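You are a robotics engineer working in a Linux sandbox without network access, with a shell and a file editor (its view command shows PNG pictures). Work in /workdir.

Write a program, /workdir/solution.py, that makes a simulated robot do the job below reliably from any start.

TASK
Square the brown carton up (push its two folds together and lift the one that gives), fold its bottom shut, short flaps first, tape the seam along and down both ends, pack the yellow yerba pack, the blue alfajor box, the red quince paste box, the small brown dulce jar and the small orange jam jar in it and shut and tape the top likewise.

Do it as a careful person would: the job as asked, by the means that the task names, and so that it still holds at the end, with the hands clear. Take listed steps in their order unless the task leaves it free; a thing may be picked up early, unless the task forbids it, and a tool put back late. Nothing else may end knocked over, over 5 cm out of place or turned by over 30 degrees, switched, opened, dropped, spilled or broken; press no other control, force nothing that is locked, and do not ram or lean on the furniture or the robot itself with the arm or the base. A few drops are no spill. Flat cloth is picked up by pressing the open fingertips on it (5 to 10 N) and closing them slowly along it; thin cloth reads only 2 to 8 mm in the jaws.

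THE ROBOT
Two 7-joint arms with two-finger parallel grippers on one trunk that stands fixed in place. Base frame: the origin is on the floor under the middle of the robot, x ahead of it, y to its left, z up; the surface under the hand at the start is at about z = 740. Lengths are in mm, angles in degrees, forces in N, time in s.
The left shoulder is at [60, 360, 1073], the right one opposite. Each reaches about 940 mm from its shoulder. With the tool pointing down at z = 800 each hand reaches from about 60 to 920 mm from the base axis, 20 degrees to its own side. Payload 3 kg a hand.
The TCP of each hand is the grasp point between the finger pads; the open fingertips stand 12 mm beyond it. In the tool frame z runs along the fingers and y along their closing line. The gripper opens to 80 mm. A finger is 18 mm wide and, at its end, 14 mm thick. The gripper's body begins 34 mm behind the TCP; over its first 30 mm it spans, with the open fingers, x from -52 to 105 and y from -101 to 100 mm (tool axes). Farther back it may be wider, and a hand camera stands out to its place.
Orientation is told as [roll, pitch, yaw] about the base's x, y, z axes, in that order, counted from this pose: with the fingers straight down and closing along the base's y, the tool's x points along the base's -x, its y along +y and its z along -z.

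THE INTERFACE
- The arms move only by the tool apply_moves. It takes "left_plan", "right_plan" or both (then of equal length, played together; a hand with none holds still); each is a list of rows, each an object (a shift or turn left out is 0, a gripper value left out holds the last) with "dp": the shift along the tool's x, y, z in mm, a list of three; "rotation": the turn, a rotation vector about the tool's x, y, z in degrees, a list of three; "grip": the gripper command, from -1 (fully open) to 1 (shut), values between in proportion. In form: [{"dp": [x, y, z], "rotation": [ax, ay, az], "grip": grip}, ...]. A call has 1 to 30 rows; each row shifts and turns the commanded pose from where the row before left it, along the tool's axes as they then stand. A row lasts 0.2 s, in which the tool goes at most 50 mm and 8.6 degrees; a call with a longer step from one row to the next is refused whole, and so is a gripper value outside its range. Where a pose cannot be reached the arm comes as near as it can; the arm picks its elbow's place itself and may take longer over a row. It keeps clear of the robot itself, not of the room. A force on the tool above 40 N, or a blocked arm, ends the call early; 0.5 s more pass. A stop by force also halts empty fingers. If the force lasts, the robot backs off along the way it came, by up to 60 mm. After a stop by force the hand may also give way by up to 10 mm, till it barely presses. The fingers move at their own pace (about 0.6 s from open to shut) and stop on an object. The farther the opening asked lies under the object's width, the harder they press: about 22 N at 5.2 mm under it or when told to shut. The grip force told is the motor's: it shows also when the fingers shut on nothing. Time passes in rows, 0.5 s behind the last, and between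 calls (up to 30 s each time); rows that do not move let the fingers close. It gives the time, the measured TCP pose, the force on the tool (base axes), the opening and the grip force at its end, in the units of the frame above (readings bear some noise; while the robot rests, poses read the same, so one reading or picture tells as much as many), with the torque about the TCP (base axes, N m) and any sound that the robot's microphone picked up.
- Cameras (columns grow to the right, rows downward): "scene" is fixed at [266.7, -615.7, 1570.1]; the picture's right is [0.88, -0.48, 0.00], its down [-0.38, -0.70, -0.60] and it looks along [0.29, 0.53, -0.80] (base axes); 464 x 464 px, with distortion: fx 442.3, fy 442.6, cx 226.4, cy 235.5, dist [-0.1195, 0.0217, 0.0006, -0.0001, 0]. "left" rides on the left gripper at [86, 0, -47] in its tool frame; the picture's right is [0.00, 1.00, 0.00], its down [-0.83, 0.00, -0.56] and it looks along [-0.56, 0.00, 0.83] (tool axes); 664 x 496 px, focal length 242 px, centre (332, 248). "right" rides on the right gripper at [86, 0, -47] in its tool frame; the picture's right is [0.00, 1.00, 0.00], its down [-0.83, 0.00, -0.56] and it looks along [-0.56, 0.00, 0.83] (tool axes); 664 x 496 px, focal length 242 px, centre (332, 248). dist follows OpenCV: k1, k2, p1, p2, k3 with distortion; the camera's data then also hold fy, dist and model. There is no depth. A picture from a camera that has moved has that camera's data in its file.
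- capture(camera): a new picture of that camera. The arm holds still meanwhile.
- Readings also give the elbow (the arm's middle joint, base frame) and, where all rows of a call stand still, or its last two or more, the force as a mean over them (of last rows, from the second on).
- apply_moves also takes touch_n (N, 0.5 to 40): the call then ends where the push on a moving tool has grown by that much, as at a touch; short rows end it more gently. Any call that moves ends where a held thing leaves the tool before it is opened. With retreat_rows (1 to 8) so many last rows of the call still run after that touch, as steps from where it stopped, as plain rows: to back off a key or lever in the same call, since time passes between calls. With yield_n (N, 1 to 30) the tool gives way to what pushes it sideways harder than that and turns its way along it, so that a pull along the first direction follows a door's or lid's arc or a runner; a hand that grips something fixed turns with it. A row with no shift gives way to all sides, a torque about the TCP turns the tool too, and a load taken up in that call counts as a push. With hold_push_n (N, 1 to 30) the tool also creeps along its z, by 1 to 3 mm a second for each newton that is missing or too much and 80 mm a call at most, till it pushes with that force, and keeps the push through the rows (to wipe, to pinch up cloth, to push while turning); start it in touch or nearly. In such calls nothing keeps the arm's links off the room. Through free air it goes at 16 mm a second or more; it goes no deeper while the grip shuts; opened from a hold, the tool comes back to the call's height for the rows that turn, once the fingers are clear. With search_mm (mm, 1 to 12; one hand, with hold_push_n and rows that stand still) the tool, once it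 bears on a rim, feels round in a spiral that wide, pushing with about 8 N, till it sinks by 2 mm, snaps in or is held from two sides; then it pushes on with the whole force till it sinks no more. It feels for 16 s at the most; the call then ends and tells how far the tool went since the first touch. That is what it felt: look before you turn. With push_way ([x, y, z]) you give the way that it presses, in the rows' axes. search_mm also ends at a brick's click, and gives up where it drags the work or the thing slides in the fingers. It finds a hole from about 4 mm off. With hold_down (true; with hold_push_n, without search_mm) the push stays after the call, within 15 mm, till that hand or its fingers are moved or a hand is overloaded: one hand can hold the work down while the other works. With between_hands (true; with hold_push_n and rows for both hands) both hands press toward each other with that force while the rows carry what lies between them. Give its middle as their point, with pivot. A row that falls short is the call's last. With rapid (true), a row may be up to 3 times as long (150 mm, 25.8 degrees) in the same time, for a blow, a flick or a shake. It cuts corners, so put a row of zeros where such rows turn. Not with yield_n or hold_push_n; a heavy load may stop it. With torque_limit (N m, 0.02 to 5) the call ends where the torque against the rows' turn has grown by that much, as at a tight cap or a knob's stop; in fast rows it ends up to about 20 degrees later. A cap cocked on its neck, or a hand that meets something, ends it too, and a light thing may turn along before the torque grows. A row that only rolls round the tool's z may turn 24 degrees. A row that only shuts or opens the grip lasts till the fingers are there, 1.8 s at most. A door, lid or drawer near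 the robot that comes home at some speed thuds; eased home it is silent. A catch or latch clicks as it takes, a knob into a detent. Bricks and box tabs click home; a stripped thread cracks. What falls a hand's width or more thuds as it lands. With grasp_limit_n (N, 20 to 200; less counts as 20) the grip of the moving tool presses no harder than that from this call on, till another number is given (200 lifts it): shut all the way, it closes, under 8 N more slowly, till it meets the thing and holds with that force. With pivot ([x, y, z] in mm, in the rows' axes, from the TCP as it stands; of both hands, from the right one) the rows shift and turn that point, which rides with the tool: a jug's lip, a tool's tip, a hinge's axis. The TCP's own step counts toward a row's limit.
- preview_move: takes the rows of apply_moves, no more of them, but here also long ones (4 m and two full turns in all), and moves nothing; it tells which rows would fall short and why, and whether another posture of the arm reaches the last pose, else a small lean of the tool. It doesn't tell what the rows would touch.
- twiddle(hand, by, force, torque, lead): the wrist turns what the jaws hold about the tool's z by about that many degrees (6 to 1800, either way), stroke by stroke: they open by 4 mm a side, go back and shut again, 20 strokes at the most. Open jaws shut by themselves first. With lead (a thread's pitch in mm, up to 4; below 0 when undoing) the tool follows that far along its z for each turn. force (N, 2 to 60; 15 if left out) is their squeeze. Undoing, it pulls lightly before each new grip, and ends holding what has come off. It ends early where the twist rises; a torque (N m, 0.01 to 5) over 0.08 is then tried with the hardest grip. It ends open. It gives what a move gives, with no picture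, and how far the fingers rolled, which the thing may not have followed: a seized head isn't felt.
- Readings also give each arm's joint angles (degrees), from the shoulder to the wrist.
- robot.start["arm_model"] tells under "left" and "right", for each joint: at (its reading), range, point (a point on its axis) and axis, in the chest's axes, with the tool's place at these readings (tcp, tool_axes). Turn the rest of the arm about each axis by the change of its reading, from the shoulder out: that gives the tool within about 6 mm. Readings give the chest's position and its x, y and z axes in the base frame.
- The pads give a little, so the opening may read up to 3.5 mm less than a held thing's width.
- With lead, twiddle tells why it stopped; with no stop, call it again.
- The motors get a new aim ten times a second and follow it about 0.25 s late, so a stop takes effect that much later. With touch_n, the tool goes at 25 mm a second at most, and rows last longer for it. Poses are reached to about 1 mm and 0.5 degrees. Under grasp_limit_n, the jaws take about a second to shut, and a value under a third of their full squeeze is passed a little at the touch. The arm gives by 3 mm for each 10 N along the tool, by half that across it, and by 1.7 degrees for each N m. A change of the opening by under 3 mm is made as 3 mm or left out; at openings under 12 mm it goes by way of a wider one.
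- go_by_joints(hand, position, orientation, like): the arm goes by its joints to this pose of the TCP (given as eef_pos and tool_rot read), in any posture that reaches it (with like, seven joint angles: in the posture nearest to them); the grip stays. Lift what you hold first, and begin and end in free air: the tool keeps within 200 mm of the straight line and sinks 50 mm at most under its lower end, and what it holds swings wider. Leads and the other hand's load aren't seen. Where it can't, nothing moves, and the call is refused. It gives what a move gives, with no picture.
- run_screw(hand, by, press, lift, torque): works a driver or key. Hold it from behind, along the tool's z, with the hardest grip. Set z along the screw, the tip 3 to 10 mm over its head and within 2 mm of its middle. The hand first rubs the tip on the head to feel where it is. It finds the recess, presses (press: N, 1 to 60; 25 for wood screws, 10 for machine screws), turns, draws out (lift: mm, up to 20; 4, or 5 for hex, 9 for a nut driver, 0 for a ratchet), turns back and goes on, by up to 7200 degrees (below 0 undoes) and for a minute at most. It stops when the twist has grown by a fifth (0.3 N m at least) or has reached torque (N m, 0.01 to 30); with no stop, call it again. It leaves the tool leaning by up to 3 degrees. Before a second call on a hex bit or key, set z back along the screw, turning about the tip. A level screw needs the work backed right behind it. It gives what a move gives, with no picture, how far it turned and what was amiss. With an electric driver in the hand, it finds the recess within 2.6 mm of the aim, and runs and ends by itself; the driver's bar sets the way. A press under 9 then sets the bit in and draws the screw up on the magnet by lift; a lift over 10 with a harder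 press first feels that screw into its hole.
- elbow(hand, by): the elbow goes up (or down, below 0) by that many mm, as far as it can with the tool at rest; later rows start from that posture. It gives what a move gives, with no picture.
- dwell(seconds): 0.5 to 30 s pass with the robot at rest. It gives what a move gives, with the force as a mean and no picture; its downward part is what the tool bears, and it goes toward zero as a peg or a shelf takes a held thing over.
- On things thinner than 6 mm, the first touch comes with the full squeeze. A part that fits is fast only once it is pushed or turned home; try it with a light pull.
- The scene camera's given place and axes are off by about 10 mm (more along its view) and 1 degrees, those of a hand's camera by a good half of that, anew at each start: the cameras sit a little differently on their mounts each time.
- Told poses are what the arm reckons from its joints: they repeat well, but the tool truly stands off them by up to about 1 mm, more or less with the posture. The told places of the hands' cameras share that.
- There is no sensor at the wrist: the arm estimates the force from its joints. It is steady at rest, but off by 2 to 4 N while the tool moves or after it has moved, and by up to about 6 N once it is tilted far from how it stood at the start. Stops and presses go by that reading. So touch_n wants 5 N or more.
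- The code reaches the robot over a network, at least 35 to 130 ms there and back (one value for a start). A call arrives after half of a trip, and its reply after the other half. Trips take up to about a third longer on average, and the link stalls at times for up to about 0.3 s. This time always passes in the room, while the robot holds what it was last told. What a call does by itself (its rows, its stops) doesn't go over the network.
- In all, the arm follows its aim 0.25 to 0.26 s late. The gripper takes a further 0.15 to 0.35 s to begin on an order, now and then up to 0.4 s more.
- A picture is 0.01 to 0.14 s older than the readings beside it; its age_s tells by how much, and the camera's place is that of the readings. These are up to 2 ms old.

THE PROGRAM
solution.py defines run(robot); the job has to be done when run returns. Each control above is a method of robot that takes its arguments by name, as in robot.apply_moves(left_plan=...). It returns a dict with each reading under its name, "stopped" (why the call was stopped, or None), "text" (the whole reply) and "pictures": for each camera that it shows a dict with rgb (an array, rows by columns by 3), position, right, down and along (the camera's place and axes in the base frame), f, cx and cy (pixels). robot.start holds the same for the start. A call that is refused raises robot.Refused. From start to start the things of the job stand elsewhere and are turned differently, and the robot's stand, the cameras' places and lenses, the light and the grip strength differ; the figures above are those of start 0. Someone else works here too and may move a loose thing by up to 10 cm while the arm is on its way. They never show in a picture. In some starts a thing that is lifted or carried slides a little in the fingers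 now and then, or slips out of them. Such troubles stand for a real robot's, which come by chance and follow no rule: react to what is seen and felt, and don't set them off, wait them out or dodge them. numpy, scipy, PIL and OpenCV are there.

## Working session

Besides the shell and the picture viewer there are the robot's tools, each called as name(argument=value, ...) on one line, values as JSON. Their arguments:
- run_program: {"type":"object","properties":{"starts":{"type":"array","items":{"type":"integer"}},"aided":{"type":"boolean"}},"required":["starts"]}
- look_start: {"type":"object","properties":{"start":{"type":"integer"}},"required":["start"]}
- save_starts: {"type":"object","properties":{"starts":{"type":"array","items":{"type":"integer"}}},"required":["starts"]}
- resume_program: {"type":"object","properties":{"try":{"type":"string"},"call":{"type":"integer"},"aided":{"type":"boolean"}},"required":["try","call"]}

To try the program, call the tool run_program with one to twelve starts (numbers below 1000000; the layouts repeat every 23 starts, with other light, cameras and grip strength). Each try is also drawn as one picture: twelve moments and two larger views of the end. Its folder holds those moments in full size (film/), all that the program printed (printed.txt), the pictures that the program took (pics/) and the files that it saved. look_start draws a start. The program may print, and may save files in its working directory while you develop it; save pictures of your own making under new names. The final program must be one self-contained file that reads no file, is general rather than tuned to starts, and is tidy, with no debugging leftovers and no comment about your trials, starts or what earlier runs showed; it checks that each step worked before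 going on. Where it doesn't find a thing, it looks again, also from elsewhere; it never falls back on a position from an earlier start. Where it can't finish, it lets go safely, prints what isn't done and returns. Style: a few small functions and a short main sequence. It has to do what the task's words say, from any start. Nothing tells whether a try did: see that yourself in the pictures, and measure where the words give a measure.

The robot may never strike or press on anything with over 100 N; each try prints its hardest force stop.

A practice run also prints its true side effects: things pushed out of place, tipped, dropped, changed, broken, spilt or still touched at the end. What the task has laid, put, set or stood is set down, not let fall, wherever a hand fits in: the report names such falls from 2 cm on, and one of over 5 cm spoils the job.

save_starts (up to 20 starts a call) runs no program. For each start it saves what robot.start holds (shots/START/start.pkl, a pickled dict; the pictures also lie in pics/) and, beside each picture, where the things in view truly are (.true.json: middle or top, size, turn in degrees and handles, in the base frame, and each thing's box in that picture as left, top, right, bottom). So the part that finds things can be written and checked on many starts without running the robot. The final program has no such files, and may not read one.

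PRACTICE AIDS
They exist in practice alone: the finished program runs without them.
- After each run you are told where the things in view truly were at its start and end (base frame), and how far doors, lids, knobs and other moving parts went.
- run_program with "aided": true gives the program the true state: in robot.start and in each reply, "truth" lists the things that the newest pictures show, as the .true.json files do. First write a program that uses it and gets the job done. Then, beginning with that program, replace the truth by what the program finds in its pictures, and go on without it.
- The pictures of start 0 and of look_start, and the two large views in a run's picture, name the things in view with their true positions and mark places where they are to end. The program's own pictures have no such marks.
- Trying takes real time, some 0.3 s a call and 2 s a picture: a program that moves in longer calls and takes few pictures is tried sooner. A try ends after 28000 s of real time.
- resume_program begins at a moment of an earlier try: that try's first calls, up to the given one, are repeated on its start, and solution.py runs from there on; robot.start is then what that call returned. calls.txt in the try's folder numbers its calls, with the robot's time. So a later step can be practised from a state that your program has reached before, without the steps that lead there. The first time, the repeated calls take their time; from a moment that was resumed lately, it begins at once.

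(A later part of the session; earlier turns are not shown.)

```bash
cd /workdir/dev; cat src/f_steps.py
```

```text
# ---------------------------------------------------------------- the steps

def scatter(xs, ys, yaws):
    return np.random.default_rng(0).uniform(*np.array([xs, ys, yaws]).T, (1200, 3))


def easiest(scene, choices):
    """Of several ways to work on the carton, the strokes that leave the arms and the hands most room."""
    def room(strokes):
        hands = np.vstack([swept(poses, HAND_BALLS) for poses in joined(strokes).values()])
        return min(best_courses(strokes, blocks)[0], least_gap(hands, blocks))
    blocks = scene.blocks(scene.carton)
    return max(choices, key=room)


def squaring_site(scene):
    """Where the flat carton can be opened and taken up; the place where it lies is preferred."""
    here = np.array([*scene.carton.pose[:2, 3], heading(scene.carton.pose)])
    places = np.vstack([here, scatter((max(scene.edge + 70, 420), 700), (-330, -50), (-30, 30))])
    costs = 0.03 * norm((places - here) * [1, 1, 3]) + 8 * (np.arange(len(places)) > 0) + 0.1 * np.maximum(510 - places[:, 0], 0)
    tube = shift(0, -slid(90))
    room = np.vstack([swept([shift(0, -slid(a))], skin(tube_parts(a)[:1])) for a in (2, 135)])
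    return scene.choose_site(places, costs, [squaring_strokes(0), standing_up_strokes(tube, 80, tube @ rz(90))[:4]], room,
                             skin(tube_parts(2)[:1]))


def make_room(scene):
    for _ in range(3):
        site = squaring_site(scene)
        if apart(site, scene.carton.pose) < 8:
            return
        strokes = drag_strokes(scene.carton.pose, site)
        scene.reach(strokes, 80)
        scene.rig.follow(strokes)
        scene.expect(site)


def square(scene):
    rig, carton = scene.rig, scene.carton
    scene.expect()
    if carton.shape[0] < 10:
        make_room(scene)
    if carton.shape[0] < 68:
        start = carton.shape[0] * (carton.shape[0] > 10)
        strokes = at(carton.pose, squaring_strokes(start))
        scene.reach(strokes, 80)
        rig.grip(['left'], 50)
        rig.follow(strokes[:4])
        rig.move(strokes[4][1], strokes[4][0], touch_n=8)
        rig.follow(strokes[5:])
        scene.expect(carton.pose @ shift(0, slid(start) - slid(90)), shape=(80,))
    require(68 <= carton.shape[0] < 110, 'the carton has not stayed square')


def carry(scene, strokes, opening):
    rig = scene.rig
    scene.reach(strokes, opening)
    rig.follow(strokes[:2])
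    free = rig.force['left'] - rig.force['right']
    rig.follow(strokes[2:3])
    require(norm(rig.force['left'] - rig.force['right'] - free) > 6, 'the hands do not hold the carton')
    rig.follow(strokes[3:])


def stand_up(scene):
    carton = scene.carton
    places = scatter((max(scene.edge + 100, 450), 650), (-260, -80), (70, 100))
    costs = 0.03 * norm((places - [530, -170, 85]) * [1, 1, 3]) + 0.3 * np.maximum(scene.edge + 135 - places[:, 0], 0)
    tasks = [standing_up_strokes(rz(-90), 90, np.eye(4))[4:], bottom_ends_strokes()]
    site = scene.choose_site(places, costs, tasks, np.array([[0, 0, z, 150] for z in (30, 130)]))
    carry(scene, standing_up_strokes(carton.pose, carton.shape[0], site), 70)
    scene.expect(site, standing(BOTTOM_UP), (0, 0, 0, 0))


def edge_contrast(views, pose, yaw):
    """The step in brightness where the free edge of a short bottom flap lies once it is folded in."""
    flaps = [pose @ rz(yaw) @ shift(0, 122, BOTTOM_UP - 3) @ rx(angle) for angle in range(70, 111, 2)]
    points = np.array([apply(flap, box(range(-40, 41, 10), [0], (75, 87))) for flap in flaps])
    light = np.log([pick(view.smooth, view.project(points)).sum(-1) + 0.03 for view in views])
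    return np.median(light[..., ::2] - light[..., 1::2], -1).min(0).max()


def fold_bottom_ends(scene):
    carton = scene.carton
    strokes = at(carton.pose, bottom_ends_strokes())
    scene.reach(strokes, 80)
    scene.rig.follow(strokes)
    views = scene.expect(shape=(0, 0, 86, 86))
    require(all(edge_contrast(views, carton.pose, yaw) > 0.25 for yaw in (-90, 90)), 'a short bottom flap has not stayed down')
    carton.shape = *carton.shape[:2], 86, 86


def working_site(scene, height):
    """Where the upper flaps can be worked; the seam points at the right shoulder, which keeps the arms apart."""
    def bearing(places): return np.degrees(np.arctan2(places[:, 1] - SHOULDER[1], places[:, 0] - SHOULDER[0]))
    carton = scene.carton
    places = scatter((max(scene.edge + 102, 390), max(scene.edge + 140, 590)), (-300, -40), (-12, 22))
    places[:, 2] += bearing(places)
    places[0] = *carton.pose[:2, 3], heading(carton.pose)
    costs = 0.02 * norm(places[:, :2] - [520, -160]) + 0.15 * np.maximum(scene.edge + 145 - places[:, 0], 0)
    costs += 0.03 * np.maximum(places[:, 2] - bearing(places) - 5, 0) ** 2 + 4 * (np.arange(len(places)) > 0)
    tasks = [taping_strokes(height)]
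    if height == BOTTOM_UP:
        tasks, flaps = tasks + [bottom_sides_strokes()], (0, 0, 0, 0)
    else:
        sides, flaps = top_sides_strokes(), (-70, -70, 0, 0)
        tasks += [spreading_strokes(), top_ends_strokes() + sides[2:5:2], sides[:2],
                  *(packing_strokes(name, PACKING[name][1][0]) for name in GOODS)]
        grasps = [block(thing.pose, (-35, 35), (-108, 108), (0, 300)) for thing in scene.others() if thing.name in list(GOODS)[:3]]
        walls = skin([box((-126, 126), (-128, 128), [100])])
        costs -= [min(least_gap(swept([place(x, y, TABLE, yaw)], walls), grasps), 0) / 2 for x, y, yaw in places]
    guns = swept([pose @ inv(GUN_GRASP) for pose in joined(tasks[0])['right']], GUN_BALLS)
    room = np.vstack([guns, skin(standing(UPRIGHT)(*flaps))])
    return scene.choose_site(places, costs, tasks, room, skin(carton.model(*carton.shape)[:1]))


def slide(scene, height):
    rig, carton = scene.rig, scene.carton
    site = working_site(scene, height)
    if apart(site, carton.pose) < 8:
        return
    strokes = easiest(scene, [sliding_strokes(carton.pose, site, height, camera) for camera in (0, 180)])
    scene.reach(strokes, 45)
    rig.follow(strokes[:1])
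    rig.grip(['left'], 0, 20)
    rig.follow(strokes[1:2])
    rig.grip(['left'], 30)
    rig.follow(strokes[2:])
    scene.expect(site)
    require(apart(carton.pose, site) < 30, 'the carton has not followed the hand')


def fold_bottom_sides(scene):
    strokes = at(scene.carton.pose, bottom_sides_strokes())
    scene.reach(strokes, 50)
    scene.rig.follow(strokes)
    scene.expect(shape=(53, 53, 88, 88))
    require(min(scene.carton.shape[:2]) > 35, 'a long bottom flap has not stayed folded')


def hover(scene, thing, hand, choose, opening, then=()):
    """Brings a hand over a thing and makes sure that it is still there. Returns the chosen poses: over it, at it, ..."""
    thing.on_table = True
    for _ in range(5):
        (poses, *details), seen = choose(), thing.pose
        errand = [(40, {hand: poses})], opening, *scene.others(scene.things['leaflet'])
        scene.approach(*errand, then=then)
        scene.find(thing, [scene.look(hand)], [hand])
        if apart(thing.pose, seen) < 15:
            if apart(scene.rig.pose[hand], poses[0]) > 10:
                scene.approach(*errand, then=then)
            return [thing.pose @ inv(seen) @ pose for pose in poses], *details
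    raise Trouble(f'the {thing.name} is not where it was seen')


def pick_up(scene, thing, hand, poses, width, body, limit):
    """Follows the poses, and shuts the fingers on the thing at the last but one."""
    rig, (grasp, lift) = scene.rig, inv(thing.pose) @ poses[-2:]
    rig.feel({hand: poses[:-1]}, 8)
    rig.grip([hand], 0, limit)
    require(abs(rig.opening[hand] - width) < 6, f'the fingers have missed the {thing.name}')
    scene.held[hand], rig.load[hand] = (thing, [grasp, lift], rig.opening[hand]), [swept([inv(grasp)], body)]
    thing.home, thing.on_table = thing.pose if thing.home is None else thing.home, False
    rig.move({hand: [raised(poses[-2], 10), poses[-1]]}, 20)


def release(scene, hand):
    rig = scene.rig
    rig.grip([hand], rig.opening[hand] + (10 if hand == 'left' else 35))
    scene.held.pop(hand)
    rig.load[hand] = ()


def put_back(scene, hand):
    """Sets the held thing down at its home."""
    rig, (thing, poses, _) = scene.rig, scene.held[hand]
    grasp, lift = thing.home @ poses
    rig.travel([(20, {hand: [lift, grasp]})], scene.blocks())
    rig.feel({hand: [raised(grasp, 22)]}, 8)
    rig.move({hand: [raised(grasp, -8)]}, 4, touch_n=6)
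    rig.grip([hand], rig.opening[hand] + 10)
    rig.grip([hand], 0, 20)                     # straightens what has twisted in the fingers
    release(scene, hand)
    thing.pose, thing.home, thing.on_table = thing.home, None, True
    rig.move({hand: [raised(grasp, 55), lift]}, 25)


def fetch_gun(scene, height):
    def choose():
        grasp = gun.pose @ GUN_GRASP
        return [[gun.pose @ shift(-45, -17, 160) @ DOWN, raised(grasp, 60), grasp, shift(40, -25, 115) @ grasp]]
    gun, then = scene.gun, at(scene.carton.pose, taping_strokes(height))
    pick_up(scene, gun, 'right', *hover(scene, gun, 'right', choose, 55, then), 21, GUN_BALLS, 200)


def tape_shares(views, pose, height):
    """How much of the seam, and of the way down the near and the far end, is redder than the card on both sides."""
    def redder(view, line):
        rgb = pick(view.smooth, view.project(apply(pose, line[:, None] + box([0], (-44, 0, 44), [0])))) + 0.01
        red = np.log(rgb[..., 0] / rgb[..., 1])
        return red[:, 1] - red[:, ::2].max(1) > 0.05

    ends = [box([x], [0], range(height - 30, height - 3, 2)) for x in (-124, 124)]
    lines = zip([box(range(-114, 115, 3), [0], [height + 4]), *ends], ((0, 0, 1), (-1, 0, 0), (1, 0, 0)))
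    return [np.mean(np.any([redder(view, line) for view in views
                            if (apply(inv(pose), view.pose[:3, 3]) - line[0]) @ normal > 0], 0)) for line, normal in lines]


def lay_tape(scene, height):
    """One strip; the left hand keeps the flaps down and the carton in its place."""
    rig, carton = scene.rig, scene.carton
    strokes = at(carton.pose, taping_strokes(height))
    scene.reach(strokes, 80)
    rig.follow(strokes[1:3])
    require(any('rip' in rig.follow(at(carton.pose, taping_strokes(height, press)[3:5])) for press in (0, 5, 10)),
            'the tape does not stick')
    rig.follow(strokes[5:6])
    rig.move(strokes[6][1], strokes[6][0], touch_n=7)
    longer = rig.pose['right'][2, 3] - strokes[6][1]['right'][0][2, 3] - 9.5     # the touch tells how the gun is held
    rig.follow(at(carton.pose, taping_strokes(height, longer=longer))[7:])
    carton.shape = 90, 90, 90, 90


def is_taped(scene, height):
    """Whether tape holds the flaps shut, along the seam and down both ends. Glare can hide it in some views."""
    carton, views = scene.carton, scene.expect()
    for turn in (0, -35, 25) if min(carton.shape[:2]) > 78 else ():
        views += scene.watch(carton, turn=turn) if turn else []
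        seam, *ends = tape_shares(views, carton.pose, height)
        if seam > 0.93 and min(ends) > 0.7:
            return True
    return False


def tape(scene, height):
    if 'right' not in scene.held:
        if min(scene.carton.shape[:2]) > 78 and is_taped(scene, height):
            return
        fetch_gun(scene, height)
    lay_tape(scene, height)
    put_back(scene, 'right')
    require(is_taped(scene, height), 'no tape holds the flaps along the seam and down both ends')


def shift_for_flip(scene):
    carton = scene.carton
    places = scatter((max(scene.edge + 102, 420), max(scene.edge + 150, 600)), (-260, -100), (-10, 20))
    places[0] = *carton.pose[:2, 3], heading(carton.pose)
    costs = 0.02 * norm(places[:, :2] - places[0, :2]) + 0.15 * np.maximum(scene.edge + 145 - places[:, 0], 0)
    walls, centre = skin(carton.model(*carton.shape)[:1]), shift(0, 0, BOTTOM_UP / 2)
    room = swept([raised(centre, 78) @ ry(turn) @ inv(centre) for turn in range(0, 181, 30)], walls)
    site = scene.choose_site(places, costs + 4 * (np.arange(len(places)) > 0), [flipping_strokes()], room, walls)
    if apart(site, carton.pose) > 8:
        strokes = easiest(scene, [shifting_strokes(carton.pose, site, diagonal, camera) for diagonal in (1, -1) for camera in (0, 180)])
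        scene.reach(strokes, 80)
        scene.rig.follow(strokes)
        scene.expect(site)
        require(apart(carton.pose, site) < 30, 'the carton has not followed the hands')


def flip(scene):
    carton = scene.carton
    carry(scene, at(carton.pose, flipping_strokes()), 50)
    views = scene.expect(None, standing(UPRIGHT), (0, 0, 0, 0))
    if tape_shares(views, carton.pose, BOTTOM_UP)[0] > 0.7:
        carton.model, carton.shape = standing(BOTTOM_UP), (90, 90, 90, 90)
        raise Trouble('the carton is still bottom up')


def spread(scene):
    strokes = at(scene.carton.pose, spreading_strokes())
    scene.reach(strokes, 50)
    scene.rig.follow(strokes)
    scene.expect(shape=(-32, -32, 0, 0))
    require(max(scene.carton.shape[:2]) < -20, 'a long top flap has not stayed out of the way')


def hand_round(width):
    """The balls of a hand that is opened round something of this width."""
    fingers = [(0, side * (width / 2 + 15), z, 10) for side in (-1, 1) for z in (3, -15)]
    return np.vstack([HAND_BALLS[HAND_BALLS[:, 2] < -20], fingers])


def choose_grasp(scene, thing):
    """The best way to take a good so that it can be packed: the hand's poses, the hold for the carton, and if it is easy."""
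    _, length, width, height = GOODS[thing.name]
    hand, found = hand_round(width), []
    for rank, hold in enumerate(PACKING[thing.name][1]):
        inside = best_courses(at(scene.carton.pose, packing_strokes(thing.name, hold)), [])[0]
        for yaw in range(0, 360, 180 if length > width else 20):
            for lean in range(-30, 31, 6):
                z = TRAY_FLOOR + height - GRIP_DEPTH - abs(lean) / 4
                grasp = thing.pose @ place(0, 0, z, yaw) @ rx(lean) @ ry(hold[1]) @ DOWN
                poses = [grasp @ shift(0, 0, -75), grasp, shift(-20, 10, 110) @ grasp]
                room = 10 + 2 * least_gap(swept(poses[:2], hand), scene.blocks(thing, scene.things['tray']))
                found.append((min(inside, room, 20), abs(lean) / 2 + 1.5 * rank, poses, hold, room > 6 and abs(lean) <= 12))
    best, chosen = -999, None
    for hope, cost, poses, hold, easy in sorted(found, key=lambda f: f[1] - f[0]):
        margin = margin_of('left', poses) if hope - cost > best else -999
        if min(hope, margin) - cost > best:
            best, chosen = min(hope, margin) - cost, (poses, hold, easy and margin > 6)
    return chosen


def take(scene, thing):
    """Picks a good up with the left hand. Returns the hold for the carton."""
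    _, length, width, height = GOODS[thing.name]
    poses, hold, _ = hover(scene, thing, 'left', lambda: choose_grasp(scene, thing), width + 18)
    body = np.array([(side * (length - width) / 2, 0, TRAY_FLOOR + height / 2, 40) for side in (-1, 0, 1)])
    pick_up(scene, thing, 'left', poses, width - 2, body, 20)
    return hold


def move_aside(scene, jar, thing):
    """Sets a jar on a spot of the tray that has room for it and the hand, far from the thing."""
    def merit(home):
        hand = swept(home @ scene.held['left'][1], hand_round(GOODS[jar.name][2]))
        gap = least_gap(np.vstack([hand, [*home[:2, 3], TABLE + 40, 30]]), scene.blocks(tray, table=False))
        return 10 * min(gap, 25) + norm(home[:3, 3] - thing.pose[:3, 3])

    tray = scene.things['tray']
    take(scene, jar)
    jar.home = max((shift(*spot) for spot in apply(tray.pose, box(range(-55, 56, 10), range(-105, 106, 10), [0]))), key=merit)
    put_back(scene, 'left')


def draw_in(scene, thing):
    """Draws a good towards the middle of the tray, as far as the way is free."""
    rig, tray, (_, length, width, _) = scene.rig, scene.things['tray'], GOODS[thing.name]
    poses, *_ = hover(scene, thing, 'left', lambda: choose_grasp(scene, thing), width + 26)
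    body, way = skin([box((-length / 2, length / 2), (-width / 2 - 15, width / 2 + 15), [30])]), np.eye(4)
    for share in np.linspace(0.1, 1, 10):
        farther = shift(*share * (tray.middle() - thing.middle())[:2])
        if least_gap(swept([farther @ thing.pose], body), scene.blocks(thing, tray, table=False)) < 3:
            break
        way = farther
    rig.feel({'left': poses[:2]}, 8)
    rig.grip(['left'], 0, 20)
    rig.move({'left': [raised(poses[1], 5), raised(way @ poses[1], 5), way @ poses[1]]}, 10)
    rig.grip(['left'], width + 26)
    rig.move({'left': [way @ poses[0]]}, 18)
    thing.pose = way @ thing.pose


def clear_the_way(scene, thing):
    """While a good is hard to take, the jars next to it are moved aside, and then it is drawn in."""
    jars = [jar for jar in scene.others(thing) if 'jar' in jar.name and norm(jar.middle() - thing.middle()) < 110]
    for jar in sorted(jars, key=lambda jar: -jar.middle()[1]):
        if not choose_grasp(scene, thing)[2]:
            move_aside(scene, jar, thing)
    if not choose_grasp(scene, thing)[2] and 40 < norm((thing.middle() - scene.things['tray'].middle())[:2]) < 160:
        draw_in(scene, thing)


def seen_inside(view, pose, name):
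    """How well the best patch in the carton shows the top of this good."""
    colour, length, width, height = GOODS[name]
    xs, colour = (range(-100, 101, 5), colour) if length > width else (range(-20, 46, 5), 'shaded ' + colour)
    patches = box(xs, range(-60, 61, 5), [3.5 + height])[:, None] + drum(0, 0, min(width / 2 - 8, 14), [0])
    return pick(view.likeness(colour), view.project(apply(pose, patches))).mean(1).max()


def is_packed(scene, name):
    scene.rig.grip(['left'], 80)
    views = [scene.look(hand) for hand in HANDS]
    scene.find(scene.carton, views)
    return seen_inside(views[0], scene.carton.pose, name) > 0.58


def pack(scene, name):
    rig, carton, thing = scene.rig, scene.carton, scene.things[name]
    if not thing.on_table:                      # it has left the fingers in an earlier attempt, perhaps in the carton
        scene.approach(at(carton.pose, [(30, {'left': [slot(0, 270, 0, 0, 18, -1)]})]), 80)
        if is_packed(scene, name):
            return
    clear_the_way(scene, thing)
    hold = take(scene, thing)
    strokes = at(carton.pose, packing_strokes(name, hold))
    scene.approach(strokes, None, carton)
    rig.feel(strokes[0][1], 10, 15)
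    rig.move(strokes[1][1], 3, touch_n=6)
    require(rig.opening['left'] > GOODS[name][2] - 10, f'the {name} has left the fingers')
    release(scene, 'left')
    rig.move({'left': [rig.aim['left'] @ shift(0, 0, -25)]}, 15)
    rig.follow(strokes[2:3])
    if PACKING[name][2]:
        rig.grip(['left'], 0)
        rig.follow(at(carton.pose, shoving_strokes(name, hold[2])))
        for share in (0.5, 1, 0.5):
            rig.grip(['left'], share * PACKING[name][3])
    rig.follow(strokes[3:])
    require(is_packed(scene, name), f'the {name} is not in the carton')


def fold_top(scene):
    rig, carton = scene.rig, scene.carton
    scene.expect()
    ends, sides = at(carton.pose, top_ends_strokes()), at(carton.pose, top_sides_strokes())
    scene.reach(ends + sides[2:5:2], 80)
    rig.follow(ends)
    scene.approach([(20, {'left': [rig.aim['left']]})] + sides, 50, carton, kept=['left'])
    rig.follow(sides[:4])
    rig.grip(['left'], 50)
    rig.follow(sides[4:])
    scene.expect(shape=(50, 50, 60, 60))
    require(min(carton.shape[:2]) > 25, 'a long top flap has not stayed folded')


STEPS = [('look round', Scene.survey), ('square the carton', square), ('stand it bottom up', stand_up),
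         ('fold the short bottom flaps', fold_bottom_ends), ('slide it round', slide, BOTTOM_UP),
         ('fold the long bottom flaps', fold_bottom_sides), ('tape the bottom', tape, BOTTOM_UP),
         ('set it straight', shift_for_flip), ('turn it upright', flip),
         ('slide it into reach', slide, UPRIGHT), ('open the top', spread),
         *((f'pack the {name}', pack, name) for name in GOODS), ('shut the top', fold_top),
         ('tape the top', tape, UPRIGHT)]


def let_go(scene):
    """Puts back what the hands still hold, and takes them up from the work."""
    rig = scene.rig
    rig.rest(1)
    for hand in HANDS:
        if hand in scene.held and rig.opening[hand] < scene.held[hand][2] - 6:
            release(scene, hand)
        if hand not in scene.held:
            rig.grip([hand], max(rig.opening[hand], 30))
            rig.move({hand: [rig.pose[hand] @ shift(0, 0, -20)]}, 10)
    for hand in HANDS:
        rig.nudge([hand], (0, 0, np.clip(TABLE + 300 - rig.pose[hand][2, 3], 0, 200)), step=15)
    for hand in list(scene.held):
        put_back(scene, hand)


def succeeds(scene, name, step, *details):
    """Tries a step up to six times, with a new look at the carton after each failure."""
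    for attempt in range(6):
        try:
            if attempt and scene.carton.on_table:
                scene.expect()
            step(scene, *details)
            return True
        except Trouble as trouble:
            print(f'Trying to {name}: {trouble}.')
        try:
            let_go(scene)
        except Trouble as trouble:
            print(f'Letting go: {trouble}.')
    return False


def run(robot):
    scene = Scene(Rig(robot))
    for k, step in enumerate(STEPS):
        if not succeeds(scene, *step):
            print('Not done:', ', '.join(name for name, *_ in STEPS[k:]))
            return
    print('The carton is packed and taped.')
```

```bash
cd /workdir/dev; cat src/b_cam.py src/c_things.py
```

```text
# ---------------------------------------------------------------- pictures

TABLE = 740.0
UNSEEN = 0.4                        # the likeness given to what a picture does not show
# hue, saturation and least brightness, once the table's colour is balanced
COLOURS = {'card': (25, 39, 0.39, 1.1, 0.12), 'red': (-15, 14, 0.35, 1.1, 0.12),
           'orange': (16, 28, 0.55, 1.1, 0.38), 'yellow': (41, 75, 0.45, 1.1, 0.12), 'green': (72, 160, 0.1, 0.6, 0.08),
           'blue': (185, 240, 0.14, 1.1, 0.1), 'white': (-999, 999, -1, 0.225, 0.45), 'pale': (20, 90, -1, 0.6, 0.35),
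           'shaded white': (-999, 999, -1, 0.33, 0.2), 'shaded orange': (10, 28, 0.72, 1.1, 0.2)}


def box(xs, ys, zs):
    return np.array([(x, y, z) for x in xs for y in ys for z in zs], float)


def drum(x, y, radius, zs):
    return np.array([(x + radius * cos(a), y + radius * sin(a), z) for a in range(0, 360, 15) for z in zs])


def pick(image, spots, outside=UNSEEN):
    """The image's values at these pixel positions."""
    flat = spots.reshape(-1, 2).astype(np.float32)
    rows = np.resize(flat, (len(flat) // 1000 + 1, 1000, 2))
    values = cv2.remap(image, rows, None, cv2.INTER_LINEAR, borderValue=outside)
    return values.reshape(-1, *image.shape[2:])[:len(flat)].reshape(spots.shape[:-1] + image.shape[2:])


class Camera:
    """What is known about a hand camera: the error of its mount and its colour balance."""

    def __init__(self):
        self.mount, self.gain = np.eye(4), np.ones(3)


class View:
    """A picture from a hand camera."""

    def __init__(self, camera, picture):
        self.camera, self.rgb = camera, np.asarray(picture['rgb'], np.uint8)
        self.focal, self.centre = picture['f'], np.array([picture['cx'], picture['cy']]) - 0.5
        self.told = shift(*picture['position'])
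        self.told[:3, :3] = np.column_stack([picture['right'], picture['down'], picture['along']])
        self.smooth = cv2.GaussianBlur(self.rgb.astype(np.float32) / 255, (0, 0), 0.8)
        self.robot = self.hidden = np.zeros(self.rgb.shape[:2], np.uint8)

    @property
    def pose(self):
        return self.told @ self.camera.mount

    def project(self, points):
        pose = self.pose
        p = (points - pose[:3, 3]) @ pose[:3, :3]
        return self.centre + self.focal * p[..., :2] / np.maximum(p[..., 2:], 5)

    def cover(self, parts):
        """The pixels that these convex parts cover."""
        mask = np.zeros_like(self.hidden)
        for points in parts:
            cv2.fillConvexPoly(mask, cv2.convexHull((8 * self.project(points)).clip(-1e5, 1e5).astype(np.int32)), 1, shift=3)
        return mask

    def mask_robot(self, parts, spheres):
        self.robot = self.hidden = self.cover(parts)
        for (*centre, radius), depth in zip(spheres, apply(inv(self.pose), spheres[:, :3])[:, 2]):
            if depth > 1.2 * radius:
                size = self.focal * radius * norm(centre - self.pose[:3, 3]) / depth ** 2
                cv2.circle(self.robot, self.project(np.array(centre)).astype(int).tolist(), int(size), 1, -1)

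    def likeness(self, colour):
        """How much each pixel has this colour, from 0 to 1."""
        hue, saturation, value = cv2.split(cv2.cvtColor(self.smooth * self.camera.gain.astype(np.float32), cv2.COLOR_RGB2HSV))
        hue, (h0, h1, s0, s1, v0) = wrap(hue - 120) + 120, COLOURS[colour]
        margin = np.minimum.reduce([(hue - h0) / 4, (h1 - hue) / 4, (saturation - s0) / 0.06, (s1 - saturation) / 0.06,
                                    (value - v0) / 0.08])
        return np.where(self.hidden, UNSEEN, np.clip(0.5 + margin, 0, 1)).astype(np.float32)

    def features(self):
        keys, codes = cv2.SIFT_create(1500, contrastThreshold=0.015, enable_precise_upscale=True).detectAndCompute(
            cv2.cvtColor(self.rgb, cv2.COLOR_RGB2GRAY), 1 - self.hidden)
        spots = (np.array([k.pt for k in keys]) - self.centre) / self.focal
        return np.column_stack([spots, np.ones(len(spots))]), np.sqrt(codes / codes.sum(1, keepdims=True))


def ray_miss(a, rays_a, b, rays_b):
    """By how much (about pixels) the rays of two cameras miss each other."""
    between = inv(a) @ b
    essential = np.cross(between[:3, 3], between[:3, :3].T).T
    line_a, line_b = rays_b @ essential.T, rays_a @ essential
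    return 240 * dot(rays_a, line_a) / np.hypot(norm(line_a[..., :2]), norm(line_b[..., :2]))


def calibrate(views, cameras):
    """Finds how the cameras really sit, from spots that the views share, and balances their colours on the table."""
    def residuals(x):
        for camera, error in zip(cameras, x.reshape(-1, 6)):
            camera.mount = shift(*error[:3]) @ spin(error[3:] / 10)
        return np.concatenate([ray_miss(a.pose, p, b.pose, q) for a, p, b, q in matches] + [x / 15])

    found, x = [view.features() for view in views], np.zeros(6 * len(cameras))
    for gate, scale in ((14, 2), (4, 0.7), (1.5, 0.4)):
        matches = []
        for i, j in zip(*np.triu_indices(len(views), 1)):
            (p, codes_p), (q, codes_q) = found[i], found[j]
            unlike = np.sqrt(np.maximum(2 - 2 * codes_p @ codes_q.T, 0))
            unlike[np.abs(ray_miss(views[i].pose, p[:, None], views[j].pose, q[None])) > gate] = 2
            best, (first, second) = unlike.argmin(1), np.partition(unlike, 1, 1)[:, :2].T
            good = (first < 0.45) & (first < 0.75 * second) & (unlike.argmin(0)[best] == np.arange(len(p)))
            matches.append((views[i], p[good], views[j], q[best[good]]))
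        x = least_squares(residuals, x, loss='cauchy', f_scale=scale).x
    residuals(x)
    top = box(range(300, 1000, 10), range(-750, 350, 10), [TABLE])
    for camera in cameras:
        rgb = np.vstack([pick(view.smooth, view.project(top), 0) for view in views if view.camera is camera])
        rgb = rgb[(rgb.min(1) > 0.25) & (rgb.max(1) < 0.94)]
        tint = rgb / rgb[:, 1:2]
        camera.gain = [1.1, 1, 0.8] / np.median(tint[(np.abs(tint - [1.1, 1, 0.8]) < 0.1).all(1)], 0)


def search(views, maps, parts, starts):
    """The place (x, y, yaw) near one of the starts where the parts cover most of their colour, and their rims least."""
    def merit(places):
        turned = (points[:, 0] + 1j * points[:, 1]) * np.exp(1j * np.radians(places[..., 2:]))
        turned += places[..., :1] + 1j * places[..., 1:2]
        placed = np.stack(np.broadcast_arrays(turned.real, turned.imag, points[:, 2] + TABLE), -1)
        return sum(pick(likeness, view.project(placed)) for view, likeness in zip(views, maps)) @ weights

    rng, inner, outer = np.random.default_rng(0), [], []
    for points in parts:
        middle, (a, b) = points.mean(0), rng.choice(points, (2, 120 // len(parts)))
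        inner += list(middle + 0.9 * (a + (b - a) * rng.random((len(a), 1)) - middle))
        upper = points[points[:, 2] >= middle[2]]
        outer += list(upper + 9 * unit((upper - middle) * [1, 1, 0]))
    points = np.array(inner + outer)
    weights = np.array([1 / len(inner)] * len(inner) + [-0.3 / len(outer)] * len(outer))
    best = starts[np.argsort(-merit(starts))[:24]]
    for size in 0.7 ** np.arange(9):
        trials = best[:, None] + size * rng.normal(0, (25, 25, 15), (len(best), 24, 3)) * (np.arange(24) > 0)[:, None]
        best = trials[np.arange(len(best)), merit(trials).argmax(1)]
    return best[merit(best).argmax()]


def outline(view, likeness, parts, reach):
    """Spots along the parts' outline: their two corners, share and normal, and where the picture has that edge."""
    rows, first = [], 0
    for points in parts:
        uv = view.project(points)
        hull = cv2.convexHull(uv.astype(np.float32), returnPoints=False).ravel()
        for i, j in zip(hull, np.roll(hull, -1)):
            n = min(int(norm(uv[j] - uv[i]) / 5) + 1, 40)
            rows += [(first + i, first + j, (k + 0.5) / n) for k in range(n) if norm(uv[j] - uv[i]) > 0.5]
        first += len(points)
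    (i, j), share, corners = np.array(rows)[:, :2].T.astype(int), np.array(rows)[:, 2:], np.vstack(parts)
    spots = view.project(corners[i] + (corners[j] - corners[i]) * share)
    normal = unit(view.project(corners[j]) - view.project(corners[i]))[:, ::-1] * [1, -1]
    steps = np.arange(-reach - 2, reach + 2.1, 0.25)
    line = spots[:, None] + steps[:, None] * normal[:, None]
    free = (pick(view.cover(parts), spots + 3 * normal, 1) == 0) & (pick(view.hidden, line, 1).max(1) == 0)
    colour, rgb = pick(likeness, line), pick(view.smooth, line)
    drop = colour[:, :-16] - colour[:, 16:]
    best = (drop * norm(rgb[:, 11:-5] - rgb[:, 5:-11])).argmax(1)
    offset = np.where(drop[np.arange(len(best)), best] > 0.35, steps[best + 8], np.nan)
    return [a[free] for a in (i, j, share, normal, dot(spots, normal) + offset)]


def fit(views, maps, model, state):
    """Fits a model's place (x, y, yaw) and shape to its outline. Also gives the share of the outline that agrees."""
    def parts(x): return [apply(place(*x[:2], TABLE, x[2]), points) for points in model(*x[3:])]

    def misses(x):
        corners = np.vstack(parts(x))
        return np.concatenate([dot(view.project(corners[i] + (corners[j] - corners[i]) * share), normal) - edge
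                               for view, (i, j, share, normal, edge) in zip(views, outlines)])

    for reach, scale in ((12, 3), (8, 1.5), (4, 0.8), (3, 0.6)):
        outlines, start = [outline(view, likeness, parts(state), reach) for view, likeness in zip(views, maps)], state
        state = least_squares(lambda x: np.append(np.nan_to_num(misses(x)), (x - start) / 8), start, loss='cauchy', f_scale=scale).x
    return state, (np.abs(misses(state)) < 2).sum() / max(len(misses(state)), 30)


def unfold(views, maps, model, pose, shape):
    """The angles of a model's hinged parts at which it covers most of its colour."""
    def merit(angles):
        parts = [apply(pose, points) for points in model(*angles)]
        return sum((likeness[view.cover(parts) > 0] - 0.5).sum() for view, likeness in zip(views, maps))

    for k in range(len(shape)):
        trials = [np.array(shape) + change * np.eye(len(shape))[k] for change in range(-120, 121, 10)]
        shape = max(trials, key=lambda angles: merit(angles) - 3 * abs(angles[k] - shape[k]))
    return shape


def locate(views, colour, model, guess, shape, area=None, turn=90):
    """Finds a thing near the guessed pose or, given an area's (x, y), anywhere: pose, shape and how well it fits."""
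    maps, parts, rng = [view.likeness(colour) for view in views], model(*shape), np.random.default_rng(0)
    if area is None:
        starts = [*guess[:2, 3], heading(guess)] + rng.normal(0, (20, 20, 8), (200, 3))
    else:
        middle = np.vstack(parts).mean(0)
        chance = sum(pick(likeness, view.project(np.insert(area, 2, TABLE + middle[2], 1))) for view, likeness in zip(views, maps))
        yaws = heading(guess) + rng.uniform(-turn, turn, 2500)
        spots = rng.choice(area, 2500, p=chance.astype(float) ** 6 / (chance.astype(float) ** 6).sum())
        starts = np.column_stack([spots - np.outer(cos(yaws), middle[:2]) - np.outer(sin(yaws), [-middle[1], middle[0]]), yaws])
    trials = [search(views, maps, parts, starts)] + [[*guess[:2, 3], heading(guess)]] * (area is None)
    state, quality = max((fit(views, maps, model, np.append(trial, shape)) for trial in trials), key=lambda found: found[1])
    if len(shape) and quality < 0.8:
        shape = unfold(views, maps, model, place(*state[:2], TABLE, state[2]), state[3:])
        state, quality = max((state, quality), fit(views, maps, model, np.append(state[:3], shape)), key=lambda found: found[1])
    return place(*state[:2], TABLE, state[2]), wrap(state[3:]), quality


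# ---------------------------------------------------------------- the things, as convex parts above the table

GOODS = {'yerba pack': ('yellow', 115, 55, 60), 'alfajor box': ('blue', 110, 52, 52), 'quince box': ('red', 75, 32, 45),
         'dulce jar': ('white', 51, 51, 68), 'jam jar': ('orange', 51, 51, 68)}
TRAY_FLOOR = 5
BOTTOM_UP, UPRIGHT = 181, 101       # the height of the walls' upper edge


def tube_parts(angle):
    """The carton on a long wall, opened by the angle; y points to the fold that stays down, x to the top flaps."""
    def walls(half, inset):
        rise = shift(0, -160 * cos(angle), 160 * sin(angle))
        frames = ((shift(0, 120, 3.5) @ rx(180), 240), (shift(0, -120, 3.5) @ rx(180 - angle), 160),
                  (rise @ shift(0, -120, 3.5), 240), (rise @ shift(0, 120, 3.5) @ rx(-angle), 160))
        return np.vstack([apply(frame, box((-half, half), (inset, length - inset), (0, 3.5))) for frame, length in frames])
    return [walls(130.5, 3), walls(50.5, 0)]


def standing(height):
    """The standing carton, x along it, by how far its upper flaps are folded in: left, right, far and near."""
    def ring(long, short, zs):
        return np.vstack([box((-long, long), (-83.3, 83.3), zs), box((-123, 123), (-short, short), zs)])

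    def parts(*angles):
        hinges = ((0, 81.75, 117.5, 0.5), (180, 81.75, 117.5, 0.5), (-90, 122, 77, -3), (90, 122, 77, -3))
        return [np.vstack([ring(119.5, 80, (height - UPRIGHT, height)), ring(113, 76, [0])])] + [
            apply(rz(yaw) @ shift(0, out, height + up) @ rx(angle), box((-half, half), (-1.75, 1.75), (0, 81)))
            for (yaw, out, half, up), angle in zip(hinges, angles)]
    return parts


class Thing:
    """Something on the table: its colour, the parts that have it, the boxes to keep clear of, and its last known place."""

    def __init__(self, name, colour, model, boxes=None, shape=(), turn=90):
        self.name, self.colour, self.model, self.fixed, self.shape, self.turn = name, colour, model, boxes, shape, turn
        self.pose, self.on_table = None, False
        self.home = None                            # from where it was taken, until it is put back

    def boxes(self):
        corners = np.vstack(self.model(*self.shape))
        local = self.fixed or [(np.eye(4), *zip(corners.min(0), corners.max(0)))]
        return [(self.pose @ frame, *spans) for frame, *spans in local]

    def middle(self):
        return np.mean([apply(frame, box(*spans)) for frame, *spans in self.boxes()], (0, 1))


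def good(name):
    colour, length, width, height = GOODS[name]
    top, half = TRAY_FLOOR + height, np.array([[-length, length], [-width, width]]) / 2
    if length > width:
        shown, boxes = box(*half - [-0.7, 0.7], (TRAY_FLOOR + 1, top - 1)), [(np.eye(4), *half, (0, top))]
    else:
        shown = drum(0, 0, width / 2 - 1, (top - (4 if colour == 'white' else 28), top - 2.5))
        boxes = [(rz(yaw), half[0], 0.42 * half[1], (0, top)) for yaw in range(0, 180, 45)]
    return Thing(name, colour, lambda: [shown], boxes, turn=90 * (length > width))


def inventory():
    return [Thing('carton', 'card', tube_parts, shape=(2,), turn=50),
            Thing('leaflet', 'white', lambda: [apply(ry(36), box((0, 2), (-210, 210), (0, 328)))],
                  [(ry(36), (0, 60), (-210, 210), (0, 328))], turn=20),
            Thing('tape gun', 'red', lambda: [box((-152, -23.8), (-27, -7), (16, 44)), drum(36.3, 9.3, 38, (53.4, 53.9))],
                  [(np.eye(4), (-153, -20), (-30, -4), (0, 45)), (np.eye(4), (-19, 89), (-45, 63), (0, 58)),
                   (np.eye(4), (80, 153), (-63, 10), (0, 58))]),
            *map(good, GOODS),
            Thing('tray', 'green', lambda: [np.vstack([drum(x, y, 15, (0, 12)) for x in (-85, 85) for y in (-135, 135)])])]
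```

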